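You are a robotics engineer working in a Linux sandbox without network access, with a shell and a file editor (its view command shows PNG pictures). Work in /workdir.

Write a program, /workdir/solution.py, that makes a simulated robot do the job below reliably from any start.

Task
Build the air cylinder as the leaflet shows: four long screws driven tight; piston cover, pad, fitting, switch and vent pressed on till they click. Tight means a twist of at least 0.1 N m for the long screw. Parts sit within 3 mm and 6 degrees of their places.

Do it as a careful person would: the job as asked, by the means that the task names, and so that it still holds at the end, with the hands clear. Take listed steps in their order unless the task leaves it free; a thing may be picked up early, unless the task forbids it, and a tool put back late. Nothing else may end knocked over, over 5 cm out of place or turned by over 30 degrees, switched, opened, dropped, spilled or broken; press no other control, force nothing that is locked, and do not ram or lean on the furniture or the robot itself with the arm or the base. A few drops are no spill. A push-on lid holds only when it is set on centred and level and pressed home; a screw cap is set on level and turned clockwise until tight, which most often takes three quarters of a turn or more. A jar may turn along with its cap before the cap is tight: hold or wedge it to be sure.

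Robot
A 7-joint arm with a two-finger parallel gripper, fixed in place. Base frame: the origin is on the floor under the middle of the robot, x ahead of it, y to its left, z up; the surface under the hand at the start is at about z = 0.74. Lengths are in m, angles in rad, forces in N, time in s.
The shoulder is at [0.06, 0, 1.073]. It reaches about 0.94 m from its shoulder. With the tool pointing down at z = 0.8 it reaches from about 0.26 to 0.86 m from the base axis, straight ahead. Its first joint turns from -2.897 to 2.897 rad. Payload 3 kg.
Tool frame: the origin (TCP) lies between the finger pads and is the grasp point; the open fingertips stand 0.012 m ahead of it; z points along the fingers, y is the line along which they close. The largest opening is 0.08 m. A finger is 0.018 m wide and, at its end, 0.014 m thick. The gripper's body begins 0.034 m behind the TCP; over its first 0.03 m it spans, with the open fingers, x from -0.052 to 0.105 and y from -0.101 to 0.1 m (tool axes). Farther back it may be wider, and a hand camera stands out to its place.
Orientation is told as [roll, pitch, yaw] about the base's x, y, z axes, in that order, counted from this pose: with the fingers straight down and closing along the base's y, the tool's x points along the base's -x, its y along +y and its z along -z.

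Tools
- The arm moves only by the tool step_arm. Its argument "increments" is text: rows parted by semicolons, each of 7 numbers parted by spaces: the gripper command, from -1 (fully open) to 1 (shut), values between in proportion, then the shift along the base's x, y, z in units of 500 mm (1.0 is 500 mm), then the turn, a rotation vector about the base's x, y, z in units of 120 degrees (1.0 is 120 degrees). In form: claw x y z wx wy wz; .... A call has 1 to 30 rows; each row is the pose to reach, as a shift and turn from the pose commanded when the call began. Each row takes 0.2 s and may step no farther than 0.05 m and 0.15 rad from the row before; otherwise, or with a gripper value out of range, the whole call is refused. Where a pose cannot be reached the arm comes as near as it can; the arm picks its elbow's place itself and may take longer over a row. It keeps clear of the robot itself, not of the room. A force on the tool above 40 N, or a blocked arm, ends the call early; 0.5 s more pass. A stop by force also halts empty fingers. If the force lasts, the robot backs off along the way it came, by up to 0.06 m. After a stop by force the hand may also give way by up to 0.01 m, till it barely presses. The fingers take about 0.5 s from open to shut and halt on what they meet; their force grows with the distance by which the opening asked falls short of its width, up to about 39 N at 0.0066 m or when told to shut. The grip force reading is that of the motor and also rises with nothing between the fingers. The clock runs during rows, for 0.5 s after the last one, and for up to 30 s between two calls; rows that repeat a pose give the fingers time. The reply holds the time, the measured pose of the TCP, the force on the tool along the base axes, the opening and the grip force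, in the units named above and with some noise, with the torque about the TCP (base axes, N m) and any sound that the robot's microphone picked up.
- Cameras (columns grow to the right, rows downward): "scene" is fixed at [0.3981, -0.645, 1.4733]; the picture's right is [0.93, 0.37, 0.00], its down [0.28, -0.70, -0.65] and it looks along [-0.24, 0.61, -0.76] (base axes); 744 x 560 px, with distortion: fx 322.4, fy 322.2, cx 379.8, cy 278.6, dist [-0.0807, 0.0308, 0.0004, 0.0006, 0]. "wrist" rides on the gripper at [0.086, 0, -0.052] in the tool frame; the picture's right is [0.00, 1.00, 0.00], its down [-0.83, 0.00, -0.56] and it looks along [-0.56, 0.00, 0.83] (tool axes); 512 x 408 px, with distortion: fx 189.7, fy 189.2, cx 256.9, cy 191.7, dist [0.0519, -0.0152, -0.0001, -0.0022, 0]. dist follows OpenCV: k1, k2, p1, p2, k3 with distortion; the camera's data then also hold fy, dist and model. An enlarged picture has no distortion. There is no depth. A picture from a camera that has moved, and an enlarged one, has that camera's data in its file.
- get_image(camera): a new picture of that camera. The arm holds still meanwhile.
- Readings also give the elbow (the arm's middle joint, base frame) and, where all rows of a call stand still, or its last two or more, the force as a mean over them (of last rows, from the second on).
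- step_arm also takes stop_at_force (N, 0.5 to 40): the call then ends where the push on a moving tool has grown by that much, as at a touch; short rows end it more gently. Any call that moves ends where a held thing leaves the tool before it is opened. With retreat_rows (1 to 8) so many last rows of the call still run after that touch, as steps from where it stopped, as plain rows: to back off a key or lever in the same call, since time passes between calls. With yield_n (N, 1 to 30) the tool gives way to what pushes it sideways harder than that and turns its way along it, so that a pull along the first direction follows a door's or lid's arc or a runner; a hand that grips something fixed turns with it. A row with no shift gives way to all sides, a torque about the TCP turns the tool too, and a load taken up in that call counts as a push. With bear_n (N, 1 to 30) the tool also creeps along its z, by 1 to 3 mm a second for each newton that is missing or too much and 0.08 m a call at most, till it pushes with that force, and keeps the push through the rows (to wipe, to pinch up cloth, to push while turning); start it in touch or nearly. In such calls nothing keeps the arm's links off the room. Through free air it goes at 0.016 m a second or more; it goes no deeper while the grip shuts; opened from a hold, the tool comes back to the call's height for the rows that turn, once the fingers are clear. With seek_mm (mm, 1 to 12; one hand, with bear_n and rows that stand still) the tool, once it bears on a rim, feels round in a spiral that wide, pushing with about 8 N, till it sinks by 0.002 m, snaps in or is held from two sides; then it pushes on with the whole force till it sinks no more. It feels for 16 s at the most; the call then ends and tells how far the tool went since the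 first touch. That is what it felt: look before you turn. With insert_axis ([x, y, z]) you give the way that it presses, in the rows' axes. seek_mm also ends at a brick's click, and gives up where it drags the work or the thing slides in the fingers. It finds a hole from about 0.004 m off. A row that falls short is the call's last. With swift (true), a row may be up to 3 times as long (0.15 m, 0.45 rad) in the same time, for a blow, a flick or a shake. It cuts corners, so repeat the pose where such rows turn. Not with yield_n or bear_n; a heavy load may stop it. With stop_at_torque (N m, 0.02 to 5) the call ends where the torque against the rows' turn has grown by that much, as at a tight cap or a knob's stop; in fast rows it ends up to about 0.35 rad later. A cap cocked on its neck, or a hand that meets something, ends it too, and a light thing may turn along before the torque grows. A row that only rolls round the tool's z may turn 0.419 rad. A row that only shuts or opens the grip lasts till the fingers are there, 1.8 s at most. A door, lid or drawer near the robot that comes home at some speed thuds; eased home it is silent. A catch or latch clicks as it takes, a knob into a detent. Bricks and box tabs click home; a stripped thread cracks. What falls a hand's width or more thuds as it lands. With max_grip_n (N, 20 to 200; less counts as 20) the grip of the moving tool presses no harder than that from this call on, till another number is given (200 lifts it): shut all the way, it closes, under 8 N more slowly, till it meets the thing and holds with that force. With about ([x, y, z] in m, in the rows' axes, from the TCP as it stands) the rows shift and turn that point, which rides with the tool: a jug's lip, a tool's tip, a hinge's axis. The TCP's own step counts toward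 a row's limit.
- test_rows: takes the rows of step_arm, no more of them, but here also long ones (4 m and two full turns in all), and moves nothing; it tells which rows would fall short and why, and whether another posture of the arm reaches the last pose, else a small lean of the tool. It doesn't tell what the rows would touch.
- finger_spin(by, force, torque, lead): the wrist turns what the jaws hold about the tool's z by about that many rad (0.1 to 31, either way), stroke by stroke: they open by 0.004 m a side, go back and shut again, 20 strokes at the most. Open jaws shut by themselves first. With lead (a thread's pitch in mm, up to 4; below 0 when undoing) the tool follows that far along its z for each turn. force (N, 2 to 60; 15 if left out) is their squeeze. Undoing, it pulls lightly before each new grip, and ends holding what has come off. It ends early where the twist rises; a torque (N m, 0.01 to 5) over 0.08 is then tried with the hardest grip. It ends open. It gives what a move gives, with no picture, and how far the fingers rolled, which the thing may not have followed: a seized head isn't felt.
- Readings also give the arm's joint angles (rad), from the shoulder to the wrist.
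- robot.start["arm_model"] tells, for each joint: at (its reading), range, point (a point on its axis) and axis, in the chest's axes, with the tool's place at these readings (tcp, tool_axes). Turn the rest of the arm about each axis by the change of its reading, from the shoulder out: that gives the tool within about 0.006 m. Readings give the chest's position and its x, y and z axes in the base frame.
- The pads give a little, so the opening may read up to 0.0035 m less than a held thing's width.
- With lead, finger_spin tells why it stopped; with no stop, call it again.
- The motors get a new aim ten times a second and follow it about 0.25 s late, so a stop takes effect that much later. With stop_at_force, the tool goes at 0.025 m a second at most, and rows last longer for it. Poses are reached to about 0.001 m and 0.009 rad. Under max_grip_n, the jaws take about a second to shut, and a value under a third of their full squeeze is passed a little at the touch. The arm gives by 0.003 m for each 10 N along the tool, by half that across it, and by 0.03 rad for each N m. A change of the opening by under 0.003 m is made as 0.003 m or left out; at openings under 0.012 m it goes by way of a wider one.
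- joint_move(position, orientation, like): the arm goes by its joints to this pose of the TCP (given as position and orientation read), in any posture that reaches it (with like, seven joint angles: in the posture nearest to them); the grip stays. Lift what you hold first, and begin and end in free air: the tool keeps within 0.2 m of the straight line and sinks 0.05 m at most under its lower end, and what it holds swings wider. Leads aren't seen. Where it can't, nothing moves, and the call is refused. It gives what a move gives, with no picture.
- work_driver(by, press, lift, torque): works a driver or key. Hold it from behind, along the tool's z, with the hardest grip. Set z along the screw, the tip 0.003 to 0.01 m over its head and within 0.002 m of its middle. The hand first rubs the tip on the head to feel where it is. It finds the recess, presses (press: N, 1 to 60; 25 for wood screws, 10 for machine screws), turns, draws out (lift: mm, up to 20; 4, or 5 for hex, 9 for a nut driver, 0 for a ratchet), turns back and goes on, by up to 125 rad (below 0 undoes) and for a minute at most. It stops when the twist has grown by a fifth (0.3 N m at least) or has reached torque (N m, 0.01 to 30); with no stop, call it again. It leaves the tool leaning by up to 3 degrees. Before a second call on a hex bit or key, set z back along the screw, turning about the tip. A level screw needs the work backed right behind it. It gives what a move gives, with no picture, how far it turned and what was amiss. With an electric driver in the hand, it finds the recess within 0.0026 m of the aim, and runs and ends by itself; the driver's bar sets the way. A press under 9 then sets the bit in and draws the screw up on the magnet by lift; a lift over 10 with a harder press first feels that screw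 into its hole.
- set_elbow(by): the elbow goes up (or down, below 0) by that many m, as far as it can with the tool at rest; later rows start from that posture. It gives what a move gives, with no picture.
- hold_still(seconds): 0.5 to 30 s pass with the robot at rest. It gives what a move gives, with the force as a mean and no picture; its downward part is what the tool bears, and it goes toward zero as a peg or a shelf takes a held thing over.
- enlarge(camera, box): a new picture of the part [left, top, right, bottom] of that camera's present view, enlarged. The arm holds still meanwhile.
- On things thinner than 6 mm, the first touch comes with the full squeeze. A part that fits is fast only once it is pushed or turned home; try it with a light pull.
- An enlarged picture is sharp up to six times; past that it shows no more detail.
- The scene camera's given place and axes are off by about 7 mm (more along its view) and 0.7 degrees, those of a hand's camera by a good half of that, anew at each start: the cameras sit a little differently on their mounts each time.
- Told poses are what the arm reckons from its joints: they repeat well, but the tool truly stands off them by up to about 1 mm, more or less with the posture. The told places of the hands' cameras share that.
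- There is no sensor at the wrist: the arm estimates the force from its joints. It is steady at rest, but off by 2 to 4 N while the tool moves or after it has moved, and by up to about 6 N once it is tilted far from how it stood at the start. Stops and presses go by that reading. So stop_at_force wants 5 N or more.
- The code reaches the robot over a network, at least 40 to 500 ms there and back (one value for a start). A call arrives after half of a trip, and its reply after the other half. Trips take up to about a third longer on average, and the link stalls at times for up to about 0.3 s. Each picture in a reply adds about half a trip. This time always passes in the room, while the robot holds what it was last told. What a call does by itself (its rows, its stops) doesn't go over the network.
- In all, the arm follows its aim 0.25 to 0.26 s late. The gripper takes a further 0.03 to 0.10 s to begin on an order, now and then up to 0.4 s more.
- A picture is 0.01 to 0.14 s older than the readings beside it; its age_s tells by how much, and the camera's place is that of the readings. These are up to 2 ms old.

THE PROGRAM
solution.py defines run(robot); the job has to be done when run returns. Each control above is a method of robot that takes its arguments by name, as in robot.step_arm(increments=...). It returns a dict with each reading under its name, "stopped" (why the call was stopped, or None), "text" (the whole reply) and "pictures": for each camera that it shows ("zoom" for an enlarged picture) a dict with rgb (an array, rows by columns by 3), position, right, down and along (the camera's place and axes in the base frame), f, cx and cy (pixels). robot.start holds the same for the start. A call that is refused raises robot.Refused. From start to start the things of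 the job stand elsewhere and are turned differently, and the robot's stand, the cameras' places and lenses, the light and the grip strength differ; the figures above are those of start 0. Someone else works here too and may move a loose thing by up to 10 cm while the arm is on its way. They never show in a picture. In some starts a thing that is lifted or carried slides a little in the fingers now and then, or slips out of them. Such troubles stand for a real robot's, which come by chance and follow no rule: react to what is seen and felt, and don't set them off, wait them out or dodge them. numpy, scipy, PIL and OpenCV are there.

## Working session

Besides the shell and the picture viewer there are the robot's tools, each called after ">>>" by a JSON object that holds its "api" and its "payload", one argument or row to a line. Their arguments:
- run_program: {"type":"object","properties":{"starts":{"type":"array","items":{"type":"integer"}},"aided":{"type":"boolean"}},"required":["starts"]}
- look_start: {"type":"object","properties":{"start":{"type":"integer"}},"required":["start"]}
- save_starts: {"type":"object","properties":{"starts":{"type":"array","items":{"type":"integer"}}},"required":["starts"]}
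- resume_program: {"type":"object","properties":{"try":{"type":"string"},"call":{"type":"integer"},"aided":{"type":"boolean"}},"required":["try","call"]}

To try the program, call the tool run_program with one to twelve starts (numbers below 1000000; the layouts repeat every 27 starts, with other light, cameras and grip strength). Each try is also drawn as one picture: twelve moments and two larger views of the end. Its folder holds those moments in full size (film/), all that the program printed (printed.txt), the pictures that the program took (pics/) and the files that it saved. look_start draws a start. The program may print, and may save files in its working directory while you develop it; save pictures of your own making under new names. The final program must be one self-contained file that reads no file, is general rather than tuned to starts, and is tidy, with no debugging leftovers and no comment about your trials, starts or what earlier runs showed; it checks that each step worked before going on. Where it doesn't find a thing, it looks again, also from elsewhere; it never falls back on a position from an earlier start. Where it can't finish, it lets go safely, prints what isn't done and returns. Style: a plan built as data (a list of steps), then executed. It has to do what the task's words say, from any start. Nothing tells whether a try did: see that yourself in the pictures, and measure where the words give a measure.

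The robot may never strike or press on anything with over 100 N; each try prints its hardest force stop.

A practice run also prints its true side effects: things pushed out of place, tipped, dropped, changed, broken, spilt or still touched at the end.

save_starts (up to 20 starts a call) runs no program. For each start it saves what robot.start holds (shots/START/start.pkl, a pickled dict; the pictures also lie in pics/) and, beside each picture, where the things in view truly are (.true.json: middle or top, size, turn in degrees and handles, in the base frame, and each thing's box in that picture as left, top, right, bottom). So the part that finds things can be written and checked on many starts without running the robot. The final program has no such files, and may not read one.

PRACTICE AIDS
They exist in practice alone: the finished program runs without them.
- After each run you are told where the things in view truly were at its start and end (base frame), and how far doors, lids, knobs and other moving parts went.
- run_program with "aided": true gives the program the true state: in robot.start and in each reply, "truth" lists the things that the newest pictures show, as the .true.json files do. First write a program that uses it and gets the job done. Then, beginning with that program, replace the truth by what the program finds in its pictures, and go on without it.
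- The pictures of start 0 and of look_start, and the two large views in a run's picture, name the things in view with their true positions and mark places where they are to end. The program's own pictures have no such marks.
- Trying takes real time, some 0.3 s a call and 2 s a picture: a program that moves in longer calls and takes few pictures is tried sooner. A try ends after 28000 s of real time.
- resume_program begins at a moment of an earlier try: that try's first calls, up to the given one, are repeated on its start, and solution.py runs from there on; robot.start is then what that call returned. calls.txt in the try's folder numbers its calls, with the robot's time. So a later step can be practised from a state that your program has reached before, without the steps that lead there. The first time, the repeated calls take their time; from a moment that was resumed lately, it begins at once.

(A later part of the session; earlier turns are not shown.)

>>> {"api": "run_program", "payload": {
  "starts": [4]
}}

```text
start 4: the program crashed; ended at 27 s after 29 calls; force stops 0; side effects: none; picture: runs/011_start4/film.png
truly, at the start (base frame, m): piston rod middle [0.427, 0.562, 0.818], turned 165.0 degrees; piston seal middle [0.6, 0.322, 0.744], turned 70.0 degrees; magnet ring middle [0.231, 0.431, 0.744], turned -41.0 degrees; piston seal middle [0.327, 0.818, 0.744], turned 50.0 degrees; return spring middle [0.067, 0.602, 0.76], turned -47.0 degrees; bumper ring middle [0.35, 0.72, 0.744], turned 15.0 degrees; barrel gasket middle [0.338, 0.429, 0.758], turned -22.0 degrees; cylinder barrel middle [0.642, 0.386, 0.79], turned 56.0 degrees; front cap middle [0.485, 0.201, 0.753], turned 88.0 degrees; rod bush middle [0.672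, -0.024, 0.751], turned 115.0 degrees; piston cover middle [0.362, 0.628, 0.744], turned 48.0 degrees; stopper pad middle [0.577, 0.051, 0.751], turned -125.0 degrees; air fitting middle [0.521, 0.455, 0.748], turned 3.0 degrees; vent filter middle [0.188, 0.537, 0.748], turned 11.0 degrees; piston switch middle [0.301, 0.524, 0.775], turned -53.0 degrees; long screw middle [0.629, 0.141, 0.815], turned -45.0 degrees
truly, at the end (base frame, m): piston rod middle [0.427, 0.562, 0.818], turned 165.0 degrees; piston seal middle [0.6, 0.322, 0.744], turned 70.0 degrees; magnet ring middle [0.231, 0.431, 0.744], turned -41.0 degrees; piston seal middle [0.327, 0.818, 0.744], turned 50.0 degrees; bumper ring middle [0.35, 0.72, 0.744], turned 15.0 degrees; barrel gasket middle [0.338, 0.429, 0.758], turned -22.0 degrees; cylinder barrel middle [0.642, 0.386, 0.79], turned 56.0 degrees; front cap middle [0.485, 0.201, 0.753], turned 88.0 degrees; rod bush middle [0.672, -0.024, 0.751], turned 115.0 degrees; wiper ring middle [0.719, 0.3, 0.744], turned 67.0 degrees; piston cover middle [0.362, 0.628, 0.744], turned 48.0 degrees; stopper pad middle [0.577, 0.051, 0.751], turned -125.0 degrees; air fitting middle [0.521, 0.455, 0.748], turned 3.0 degrees; vent filter middle [0.188, 0.537, 0.748], turned 11.0 degrees; piston switch middle [0.301, 0.524, 0.775], turned -53.0 degrees; long screw middle [0.629, 0.141, 0.815], turned -45.0 degrees
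jump dt 1.9 dq 0.68 [ 0.71  0.02  0.    2.13 -0.    0.99 -0.07] [-0.11  0.    0.11 -0.   -0.01  0.    0.  ] [-0.2  0.6 -0.4] None [-1.   0.1  0.6]
791]
ft_force: [-1.0, 0.1, 0.6]
moment: [-0.09, -0.14, 0.06]
gripper_width: 0.0799
grip_force: 0.0
joint angles: [0.6, 0.023, 0.115, 2.124, -0.009, 0.998, -0.07]
elbow: [0.128, 0.058, 1.3871]
chest position: [-0.0001, 0.0, 1.073]
chest axes: [[1.0, 0.0002, 0.0], [-0.0002, 1.0, 0.0], [0.0, 0.0, 1.0]]
(410, 512, 3) 368.1
(410, 512, 3) 368.1
(410, 512, 3) 368.1
[[ 0.   0.   0.   0.   0.   0.   0.   0.   0. ]
 [ 0.1 -0.2  0.1  0.4  0.5  0.4  0.5  0.5  0.6]
 [ 0.2 -0.4  0.   0.6  0.6  0.5  0.9  0.9  0.9]]
[[0. 0. 0. 0. 0. 0.]
 [0. 0. 0. 0. 0. 0.]
 [0. 0. 0. 0. 0. 0.]
 [0. 0. 0. 0. 0. 0.]]
jump dt 1.9 dq 0.55 [ 0.19  0.16  0.01  1.76  0.09  1.1  -0.62] [ 0.  0. -0. -0.  0.  0.  0.] [ 0.3 -1.2  0.2] None [-1.4  0.4  0.3]
jump dt 3.3 dq 1.67 [ 0.55  0.1  -0.06  1.9  -0.28  0.97  1.05] [-0.09 -0.    0.1   0.   -0.01 -0.    0.01] [ 0.3  0.  -0.2] None [-0.5 -0.5  0.1]
jump dt 2.3 dq 1.01 [0.24 0.42 0.   1.23 0.01 1.64 0.05] [-0.03  0.    0.04 -0.   -0.01  0.    0.01] [ 0.2 -0.5  0.1] None [-0.7 -2.4 -0.2]
jump dt 2.3 dq 0.76 [ 0.18  0.07 -0.    1.99  0.    1.09  0.19] [ 0. -0. -0.  0. -0. -0. -0.] [-0.1 -0.1  0.3] None [-0.4  0.7 -0.9]
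jump dt 2.3 dq 0.60 [ 0.78 -0.08  0.    1.94  0.    0.88 -0.  ] [-0.01 -0.    0.02  0.01 -0.   -0.01 -0.  ] [-1.3  0.6  0.7] None [-1.9 -0.1 -1.8]
Traceback (most recent call last):
  File "solution.py", line 520, in run
    view('l1',[0.68,0.62,0.88],0.55,yaw-0.9,-0.3,0.25)
    ~~~~^^^^^^^^^^^^^^^^^^^^^^^^^^^^^^^^^^^^^^^^^^^^^^
  File "solution.py", line 513, in view
    R=tool_axes(yw,t); al=R@np.array([-np.sin(0.42),0,np.cos(0.42)]); jump(pose(np.array(P)-al*d-R@CAM_T,R)); out[n]=zoom_at(robot,a,P,half)
                                                                      ~~~~^^^^^^^^^^^^^^^^^^^^^^^^^^^^^^^^^^
  File "solution.py", line 495, in jump
    qs=ch.postures(T); q=qs[k]; c0=a.last['clock']
                         ~~^^^
IndexError: list index out of range
```

```bash
cd /workdir && ls -la . dev dev/src
```

```text
.:
total 56
drwxr-xr-x  7 agent agent  4096 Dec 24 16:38 .
drwxr-xr-x 22 root  root   4096 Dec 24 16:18 ..
drwxr-xr-x  3 agent agent  4096 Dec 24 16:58 dev
drwxr-xr-x  2 agent agent  4096 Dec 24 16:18 pics
drwxr-xr-x 16 agent agent  4096 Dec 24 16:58 runs
drwxr-xr-x 32 agent agent  4096 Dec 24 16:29 shots
-rw-r--r--  1 agent agent 24359 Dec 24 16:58 solution.py
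drwxr-xr-x  3 agent agent  4096 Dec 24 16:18 start0

dev:
total 13948
drwxr-xr-x 3 agent agent    4096 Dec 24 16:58 .
drwxr-xr-x 7 agent agent    4096 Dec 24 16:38 ..
-rw-r--r-- 1 agent agent    2273 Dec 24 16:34 base.py
-rw-r--r-- 1 agent agent    1156 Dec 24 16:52 cal1.py
-rw-r--r-- 1 agent agent    2694 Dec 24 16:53 cal2.py
-rw-r--r-- 1 agent agent    2858 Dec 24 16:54 cal3.py
-rw-r--r-- 1 agent agent    1641 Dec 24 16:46 e1.py
-rw-r--r-- 1 agent agent    2880 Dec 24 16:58 e2.py
-rw-r--r-- 1 agent agent     440 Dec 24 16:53 eye4.pkl
-rw-r--r-- 1 agent agent     921 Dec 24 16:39 hand.py
-rw-r--r-- 1 agent agent 2836296 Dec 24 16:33 leaf.png
-rw-r--r-- 1 agent agent    5288 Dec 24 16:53 lib.py
-rw-r--r-- 1 agent agent 2581641 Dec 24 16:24 m0.png
-rw-r--r-- 1 agent agent  904334 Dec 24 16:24 m12.png
-rw-r--r-- 1 agent agent 2745109 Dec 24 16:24 m6.png
-rw-r--r-- 1 agent agent    1033 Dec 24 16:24 mont.py
-rw-r--r-- 1 agent agent    1031 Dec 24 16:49 rect.py
-rw-r--r-- 1 agent agent 2399713 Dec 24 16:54 show.png
-rw-r--r-- 1 agent agent     335 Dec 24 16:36 show.py
-rw-r--r-- 1 agent agent 2723614 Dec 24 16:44 show2.png
drwxr-xr-x 2 agent agent    4096 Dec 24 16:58 src
-rw-r--r-- 1 agent agent     471 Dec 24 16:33 stitch.py
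-rw-r--r-- 1 agent agent     415 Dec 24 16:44 sv.py
-rw-r--r-- 1 agent agent     720 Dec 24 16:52 t.py
-rw-r--r-- 1 agent agent     511 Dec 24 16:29 tr.py

dev/src:
total 32
drwxr-xr-x 2 agent agent 4096 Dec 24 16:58 .
drwxr-xr-x 3 agent agent 4096 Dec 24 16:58 ..
-rw-r--r-- 1 agent agent 2245 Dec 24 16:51 10_basics.py
-rw-r--r-- 1 agent agent 6734 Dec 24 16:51 20_shapes.py
-rw-r--r-- 1 agent agent 6693 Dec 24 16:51 40_sight.py
-rw-r--r-- 1 agent agent 3534 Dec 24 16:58 50_arm.py
```

```bash
cd /workdir && cat dev/src/*.py
```

```text
"""Builds the air cylinder of the leaflet.

The wrist camera is calibrated on the fixture and the bench is surveyed. Every
part is then measured where it lies, gripped clear of its neighbours, measured
again in the fingers, set in its place and checked there.
"""
from dataclasses import dataclass, field

import cv2
import numpy as np
from scipy.spatial.transform import Rotation

MM = 0.001
DEG = np.pi / 180
EX, EY, UP = np.eye(3)
BENCH_Z = 0.74
TOOL_DOWN = np.diag([-1.0, 1.0, -1.0])


class Trouble(Exception):
    """A step did not work as it should."""


# ---------------------------------------------------------------- geometry

def unit(v):
    return v / (np.linalg.norm(v, axis=-1, keepdims=True) + 1e-12)


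def length(v):
    return float(np.linalg.norm(v))


def flat(v):
    return np.array([v[0], v[1], 0.0])


def turn(rotvec):
    return cv2.Rodrigues(np.asarray(rotvec, float))[0]


def turn_between(a, b):
    """The shortest turn that takes direction a to direction b."""
    return turn(unit(np.cross(a, b)) * angle_between(a, b))


def rotvec_of(rot):
    return Rotation.from_matrix(rot).as_rotvec()


def angle_between(a, b):
    return float(np.arctan2(length(np.cross(a, b)), np.dot(a, b)))


def heading(v):
    return float(np.arctan2(v[1], v[0]))


def wrap(angle, period=2 * np.pi):
    return (angle + period / 2) % period - period / 2


def pose(p=(0, 0, 0), rot=None):
    t = np.eye(4)
    t[:3, 3] = p
    if rot is not None:
        t[:3, :3] = rot
    return t


def inverse(t):
    return pose(-t[:3, :3].T @ t[:3, 3], t[:3, :3].T)


def apply(t, points):
    return np.asarray(points, float) @ t[:3, :3].T + t[:3, 3]


def shifted(t, by):
    return pose(t[:3, 3] + by, t[:3, :3])


def nudged(t, x):
    """The pose shifted by x[:3] and turned by x[3:] about its own origin."""
    return pose(t[:3, 3] + x[:3], turn(x[3:6]) @ t[:3, :3])


def blend(a, b, share):
    rot = turn(share * rotvec_of(b[:3, :3] @ a[:3, :3].T)) @ a[:3, :3]
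    return pose(a[:3, 3] + share * (b[:3, 3] - a[:3, 3]), rot)


def tool_axes(yaw, tilt=0.0):
    """Fingers down with the camera behind them as seen along yaw; a positive
    tilt raises the camera's side."""
    return turn(UP * yaw) @ turn(EY * tilt) @ TOOL_DOWN


# ---------------------------------------------------------------- shapes

class Block:
    """A box between two corners, in mm."""

    def __init__(self, low, high, edges=True):
        low, high = np.array(low) * MM, np.array(high) * MM
        self.centre, self.half = (low + high) / 2, np.abs(high - low) / 2
        self.radius = length(self.half)
        signs = np.array([[x, y, z] for x in (-1, 1) for y in (-1, 1) for z in (-1, 1)])
        self.corners = self.centre + signs * self.half
        self.lines = [self.corners[[i, i | bit]] for i in range(8) for bit in (1, 2, 4)
                      if edges and not i & bit]

    def distance(self, points):
        q = np.abs(points - self.centre) - self.half
        return np.linalg.norm(np.maximum(q, 0), axis=-1) + np.minimum(q.max(-1), 0)

    def contains(self, points):
        return (np.abs(points - self.centre) < self.half - 0.1 * MM).all(-1)

    def outline(self, eye):
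        return []

    def skin(self, step):
        ticks = [np.linspace(-h, h, int(2 * h / step) + 2) for h in self.half]
        grid = np.stack(np.meshgrid(*ticks), -1).reshape(-1, 3)
        return self.centre + grid[(np.abs(grid) > self.half - 1e-9).any(1)]


class Lathe:
    """A turned body, from its outer and inner profiles: (radius, height) in mm."""

    def __init__(self, outer, inner=(), at=(0, 0), edges=True):
        self.outer = np.array(outer, float) * MM
        self.inner = np.array(inner, float).reshape(-1, 2) * MM
        self.foot = np.array([*at, 0]) * MM
        low, high = self.outer[0, 1], self.outer[-1, 1]
        self.centre = self.foot + UP * (low + high) / 2
        self.radius = np.hypot(self.outer[:, 0].max(), (high - low) / 2)
        self.bands = [(a, b) for a, b in zip(self.outer, self.outer[1:]) if b[1] > a[1]]
        self.lines = [circle(r / MM, z / MM, at) for r, z in [*self.outer, *self.inner]
                      if edges and r > 0]

    def cylindrical(self, points):
        q = points - self.foot
        return np.hypot(q[..., 0], q[..., 1]), q[..., 2]

    def distance(self, points):
        r, z = self.cylindrical(points)
        gaps = []
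        for a, b in self.bands:
            side, end = r - max(a[0], b[0]), np.maximum(a[1] - z, z - b[1])
            gaps.append(np.hypot(np.maximum(side, 0), np.maximum(end, 0))
                        + np.minimum(np.maximum(side, end), 0))
        return np.min(gaps, 0)

    def contains(self, points):
        r, z = self.cylindrical(points)
        slack = 0.1 * MM
        inside = (z > self.outer[0, 1] + slack) & (z < self.outer[-1, 1] - slack)
        for dz in (-slack / 2, slack / 2):
            inside &= r < np.interp(z + dz, self.outer[:, 1], self.outer[:, 0]) - slack
            if len(self.inner):
                inside &= r > np.interp(z + dz, self.inner[:, 1], self.inner[:, 0]) + slack
        return inside

    def outline(self, eye):
        """The lines along which the body's sides turn away from an eye."""
        e = eye - self.foot
        lines = []
        for a, b in self.bands:
            slope = (b[0] - a[0]) / (b[1] - a[1])
            cos = (a[0] + slope * (e[2] - a[1])) / (np.hypot(e[0], e[1]) + 1e-9)
            if abs(cos) < 1 and b[1] - a[1] > 2 * MM:
                for side in (-1, 1):
                    out = turn(UP * (heading(e) + side * np.arccos(cos)))[:, 0]
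                    lines.append(np.array([self.foot + out * r + UP * z for r, z in (a, b)]))
        return lines

    def skin(self, step):
        rim = np.vstack([[0, self.outer[0, 1]], self.outer, [0, self.outer[-1, 1]]])
        rings = []
        for a, b in zip(rim, rim[1:]):
            for r, z in np.linspace(a, b, int(length(b - a) / step) + 2)[:-1]:
                phi = np.linspace(0, 2 * np.pi, int(2 * np.pi * r / step) + 2)[:-1]
                rings.append(np.stack([r * np.cos(phi), r * np.sin(phi), z + 0 * phi], 1))
        return self.foot + np.vstack(rings)


def circle(radius, z, at=(0, 0)):
    phi = np.linspace(0, 2 * np.pi, 97)
    return MM * np.stack([at[0] + radius * np.cos(phi), at[1] + radius * np.sin(phi), z + 0 * phi], 1)


def rectangle(x0, y0, x1, y1, z):
    corners = MM * np.array([[x0, y0, z], [x1, y0, z], [x1, y1, z], [x0, y1, z]])
    return [corners[[i, (i + 1) % 4]] for i in range(4)]


def ring(outer, inner, height, bevel=0.8, lead=1.0):
    ro, ri = outer / 2, inner / 2
    return Lathe([(ro - bevel, 0), (ro, bevel), (ro, height - bevel), (ro - bevel, height)],
                 [(ri + lead, 0), (ri, lead), (ri, height - lead), (ri + lead, height)])


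class Shape:
    """Solid bodies and further visible lines, in a thing's own frame."""

    def __init__(self, *solids, lines=()):
        self.solids = solids
        self.lines = [line for solid in solids for line in solid.lines] + list(lines)
        self.skin = np.vstack([solid.skin(4 * MM) for solid in solids])
        self.centre = (self.skin.min(0) + self.skin.max(0)) / 2
        self.radius = float(np.linalg.norm(self.skin - self.centre, axis=1).max())

    def distance(self, points):
        return np.min([solid.distance(points) for solid in self.solids], 0)

    def hides(self, points, eye):
        """Which points the shape hides from an eye, all in the shape's frame."""
        hidden = np.zeros(len(points), bool)
        way = unit(eye - points)
        shares = np.linspace(0.05, 1, 48) ** 2
        for solid in self.solids:
            nearest = ((solid.centre - points) * way).sum(1)
            room = solid.radius ** 2 + nearest ** 2 - ((solid.centre - points) ** 2).sum(1)
            chord = np.sqrt(np.maximum(room, 0))
            some = np.flatnonzero((room > 0) & (nearest + chord > 0) & ~hidden)
            enter = np.maximum(nearest - chord, 0)[some, None]
            steps = enter + ((nearest + chord)[some, None] - enter) * shares
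            hidden[some] = solid.contains(points[some, None] + steps[..., None] * way[some, None]).any(1)
        return hidden

    def edges(self, eye, step):
        """Points along the lines that an eye sees, and the lines' directions there."""
        points, ways = [], []
        for line in self.lines + [line for solid in self.solids for line in solid.outline(eye)]:
            run = np.r_[0, np.cumsum(np.linalg.norm(np.diff(line, axis=0), axis=1))]
            count = max(2, round(run[-1] / step))
            at = (np.arange(count) + 0.5) / count * run[-1]
            points.append(np.stack([np.interp(at, run, line[:, k]) for k in range(3)], 1))
            ways.append(unit(np.diff(line, axis=0))[np.searchsorted(run, at) - 1])
        points, ways = np.vstack(points), np.vstack(ways)
        seen = ~self.hides(points, eye)
        return points[seen], ways[seen]


# ---------------------------------------------------------------- pictures

class View:
    """An undistorted wrist picture with the pose of the tool that took it."""

    def __init__(self, picture, tool, opening):
        self.rgb = np.asarray(picture["rgb"])
        self.f, self.centre = picture["f"], np.array([picture["cx"], picture["cy"]]) - 0.5
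        self.size = np.array(self.rgb.shape[1::-1])
        self.tool, self.opening = tool, opening
        self.tones = np.log(self.rgb.astype(np.float32) + 16)
        self.ridge_maps = {}

    def project(self, points):
        """Pixels of points in the camera's frame."""
        return self.centre + self.f * points[..., :2] / np.maximum(points[..., 2:], 1e-3)

    def within(self, pixels, margin=0):
        return ((pixels >= margin) & (pixels <= self.size - 1 - margin)).all(-1)

    def ridges(self, blur):
        """Edge strength (0 to 1) as a vector at twice the angle of the edge's normal."""
        if blur not in self.ridge_maps:
            soft = cv2.GaussianBlur(self.tones, (0, 0), max(1.0, blur / 2))
            gx, gy = (cv2.Sobel(soft, cv2.CV_32F, 1 - k, k, scale=max(1.0, blur / 2) / 8) for k in (0, 1))
            xx, yy, xy = (gx * gx).mean(2), (gy * gy).mean(2), (gx * gy).mean(2)
            floor = max(0.02 ** 2, 6 * float(np.median(xx + yy)))
            ridge = np.dstack([xx - yy, 2 * xy]) / (xx + yy + floor)[..., None]
            self.ridge_maps[blur] = cv2.GaussianBlur(ridge, (0, 0), blur / 2)
        return self.ridge_maps[blur]


def sample(image, pixels):
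    """The image's values at an array of pixels, whose last axis is (column, row)."""
    return cv2.remap(image, pixels.astype(np.float32), None, cv2.INTER_LINEAR, borderMode=cv2.BORDER_REPLICATE)


@dataclass
class Sighting:
    """A shape in a view. place(x) is its pose in the camera's frame for the
    unknowns x; screens are (shape, pose in the camera's frame) that may hide it."""
    view: View
    shape: Shape
    place: object
    screens: list = field(default_factory=list)

    def edges(self, x, count):
        """Visible edge points: their pixels, normals and motion with the unknowns."""
        t = self.place(x)
        eye = inverse(t)[:3, 3]
        step = max(self.shape.radius / count, 2.5 * length(eye - self.shape.centre) / self.view.f)
        points, ways = self.shape.edges(eye, step)
        seen = self.view.within(self.view.project(apply(t, points)), 4)
        for shape, where in self.screens:
            seen[seen] &= ~shape.hides(apply(inverse(where) @ t, points[seen]), inverse(where)[:3, 3])
        points, ways = points[seen], ways[seen]
        pixels = self.view.project(apply(t, points))
        along = unit(self.view.project(apply(t, points + ways * 1e-4)) - pixels)
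        motion = np.stack([(self.view.project(apply(self.place(x + 1e-5 * d), points)) - pixels) / 1e-5
                           for d in np.eye(len(x))], -1)
        return pixels, along[:, ::-1] * [1, -1], motion


def search_edges(sightings, x, spread, rng):
    """The unknowns near x at which most model edges lie on picture edges: a
    random search that narrows down, on ever sharper pictures."""
    edges = [s.edges(x, 10) for s in sightings]
    motion = np.concatenate([m for _, _, m in edges]) * spread
    if len(motion) < 10:
        return x
    reach = np.sqrt((motion ** 2).sum((1, 2)).mean())
    tries = rng.normal(size=(1500, len(x)))
    scatter = np.minimum(1, 1 / (np.sqrt((motion ** 2).sum(1).mean(0)) + 1e-9))
    for blur in [b for b in (12, 8, 5, 3, 2) if b <= max(reach / 3, 2)][-4:] + [2]:
        score = np.zeros(len(tries))
        for sighting, (pixels, normal, moves) in zip(sightings, edges):
            if len(pixels):
                ridge = sample(sighting.view.ridges(blur), pixels + np.tensordot(tries * spread, moves, (1, 2)))
                double = np.stack([normal[:, 0] ** 2 - normal[:, 1] ** 2, 2 * normal[:, 0] * normal[:, 1]], 1)
                score += ridge.reshape(len(tries), -1) @ double.ravel()
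        score = score / len(motion) - 0.004 * (tries ** 2).sum(1)
        best = tries[np.argsort(-score)[:40]]
        jitter = rng.normal(size=(600, len(x))) * np.minimum(0.6, scatter * blur * 0.6)
        tries = np.vstack([best, best[(rng.random(600) ** 2 * 40).astype(int)] + jitter])
    return x + best[0] * spread


def nearest_edges(view, pixels, normal, width):
    """For each point: how far along its normal the likeliest picture edge lies, and its weight."""
    steps = np.arange(-np.ceil(2.5 * width) - 2, np.ceil(2.5 * width) + 2.1, 0.5)
    across = pixels[:, None] + steps[:, None] * normal[:, None]
    along = normal[:, None, ::-1] * [1, -1]
    profile = sum(sample(view.tones, across + k * along) for k in (-1.5, -0.5, 0.5, 1.5)) / 4
    slope = np.sqrt(((profile[:, 3:] - profile[:, :-3]) ** 2).mean(2)) / 1.5
    slope = (slope[:, 1:] + slope[:, :-1]) / 2
    before, here, after = slope[:, :-2], slope[:, 1:-1], slope[:, 2:]
    offset = steps[3:-3] + 0.25 * (before - after) / np.minimum(before - 2 * here + after, -1e-9)
    strength = np.where((here > before) & (here >= after), here ** 2 / (here ** 2 + 0.025 ** 2), 0)
    pick = (np.arange(len(pixels)), (strength * np.exp(-0.5 * (offset / width) ** 2)).argmax(1))
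    return np.where(strength[pick] > 0, offset[pick], 0), strength[pick]


def fit_edges(sightings, spread, search=True):
    """Finds the unknowns (0 +- spread) that lay the shapes' edges on the pictures'.
    Returns them with the share of the model's edges that the pictures bear out."""
    spread = np.asarray(spread, float)
    x = np.zeros(len(spread))
    if search:
        x = search_edges(sightings, x, spread, np.random.default_rng(0))
    support = 0.0
    for width in (2.5, 2.0, 1.5, 1.2, 1.0):
        rows, offsets, weights = [], [], []
        for sighting in sightings:
            pixels, normal, motion = sighting.edges(x, 25)
            if len(pixels):
                offset, weight = nearest_edges(sighting.view, pixels, normal, width)
                rows.append((motion * normal[..., None]).sum(1) * spread)
                offsets.append(offset)
                weights.append(weight)
        if not rows:
            return x, 0.0
        rows, offsets, weights = np.vstack(rows), np.concatenate(offsets), np.concatenate(weights)
        step = np.zeros(len(x))
        for _ in range(4):
            trust = weights / (1 + ((offsets - rows @ step) / width) ** 2) ** 2
            gain = rows.T * trust * 0.1
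            step = np.linalg.solve(gain @ rows + np.eye(len(x)), gain @ offsets - x / spread)
        x = x + step * spread
        support = float(trust.mean())
    return x, support


# ---------------------------------------------------------------- the arm

class Chain:
    """The arm's kinematics."""

    def __init__(self, start):
        model = start["arm_model"]
        chest = pose(start["chest position"], np.array(start["chest axes"]).T)
        self.at = np.array(model["at"])
        self.low, self.high = np.array(model["range"]).T + [[0.04], [-0.04]]
        self.low[3] = 0.55
        self.points = apply(chest, model["point"])
        self.axes = unit(np.array(model["axis"]) @ chest[:3, :3].T)
        self.tool = chest @ pose(model["tcp"], Rotation.from_matrix(np.array(model["tool_axes"]).T).as_matrix())
        self.shoulder = self.points[0]

    def forward(self, q):
        """The tool's pose, and each joint's point and axis."""
        rot, shift = np.eye(3), np.zeros(3)
        points, axes = np.empty((7, 3)), np.empty((7, 3))
        for k in range(7):
            points[k], axes[k] = rot @ self.points[k] + shift, rot @ self.axes[k]
            rot = rot @ turn(self.axes[k] * (q[k] - self.at[k]))
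            shift = points[k] - rot @ self.points[k]
        return pose(shift, rot) @ self.tool, points, axes

    def strain(self, q):
        """How awkward a posture is: joints near their ends, the elbow or wrist swung out."""
        share = (2 * q - self.low - self.high) / (self.high - self.low)
        return (share ** 8).sum(-1) + 0.15 * q[..., 2] ** 2 + 0.03 * q[..., 4] ** 2

    def solve(self, goal, q, relax=False):
        """The posture near q with the tool at goal, or None. With relax it eases the strain, too."""
        q = np.array(q, float)
        for k in range(50):
            tool, points, axes = self.forward(q)
            error = np.r_[goal[:3, 3] - tool[:3, 3], 0.3 * rotvec_of(goal[:3, :3] @ tool[:3, :3].T)]
            easing = relax and k < 25
            if length(error) < 2e-4 and not easing:
                return q
            jacobian = np.hstack([np.cross(axes, tool[:3, 3] - points), 0.3 * axes]).T
            pull = -0.3 * (self.strain(q + 1e-4 * np.eye(7)) - self.strain(q)) / 1e-4 if easing else np.zeros(7)
            for _ in range(2):
                step = pull + jacobian.T @ np.linalg.solve(jacobian @ jacobian.T + 1e-4 * np.eye(6),
                                                           error - jacobian @ pull)
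                stuck = ((q <= self.low) & (step < 0)) | ((q >= self.high) & (step > 0))
                if not stuck.any():
                    break
                jacobian[:, stuck], pull[stuck] = 0, 0
            q = np.clip(q + step / max(1, np.abs(step).max() / 0.4), self.low, self.high)
        return None

    def postures(self, goal):
        """Postures with the tool at goal, the easiest first."""
        if length(goal[:3, 3] - 0.21 * goal[:3, 2] - self.shoulder) > 0.81:
            return []
        found = []
        for roll in (0.0,) if goal[2, 2] < -0.9 else (0.0, -1.4, 1.4):
            seed = np.array([heading(goal[:3, 3] - 0.2 * goal[:3, 2] - self.shoulder), 0.3, 0, 1.9, roll, 1.0, 0])
            tool = self.forward(seed)[0]
            across = tool[:3, :3].T @ turn_between(goal[:3, 2], tool[:3, 2]) @ goal[:3, 0]
            middle = (self.low[6] + self.high[6]) / 2
            seed[6] = np.clip(middle + wrap(heading(across) - middle), self.low[6], self.high[6])
            q = self.solve(goal, seed, relax=True)
            if q is not None and all(length(q - other) > 0.3 for other in found):
                found.append(q)
        return sorted(found, key=self.strain)
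```

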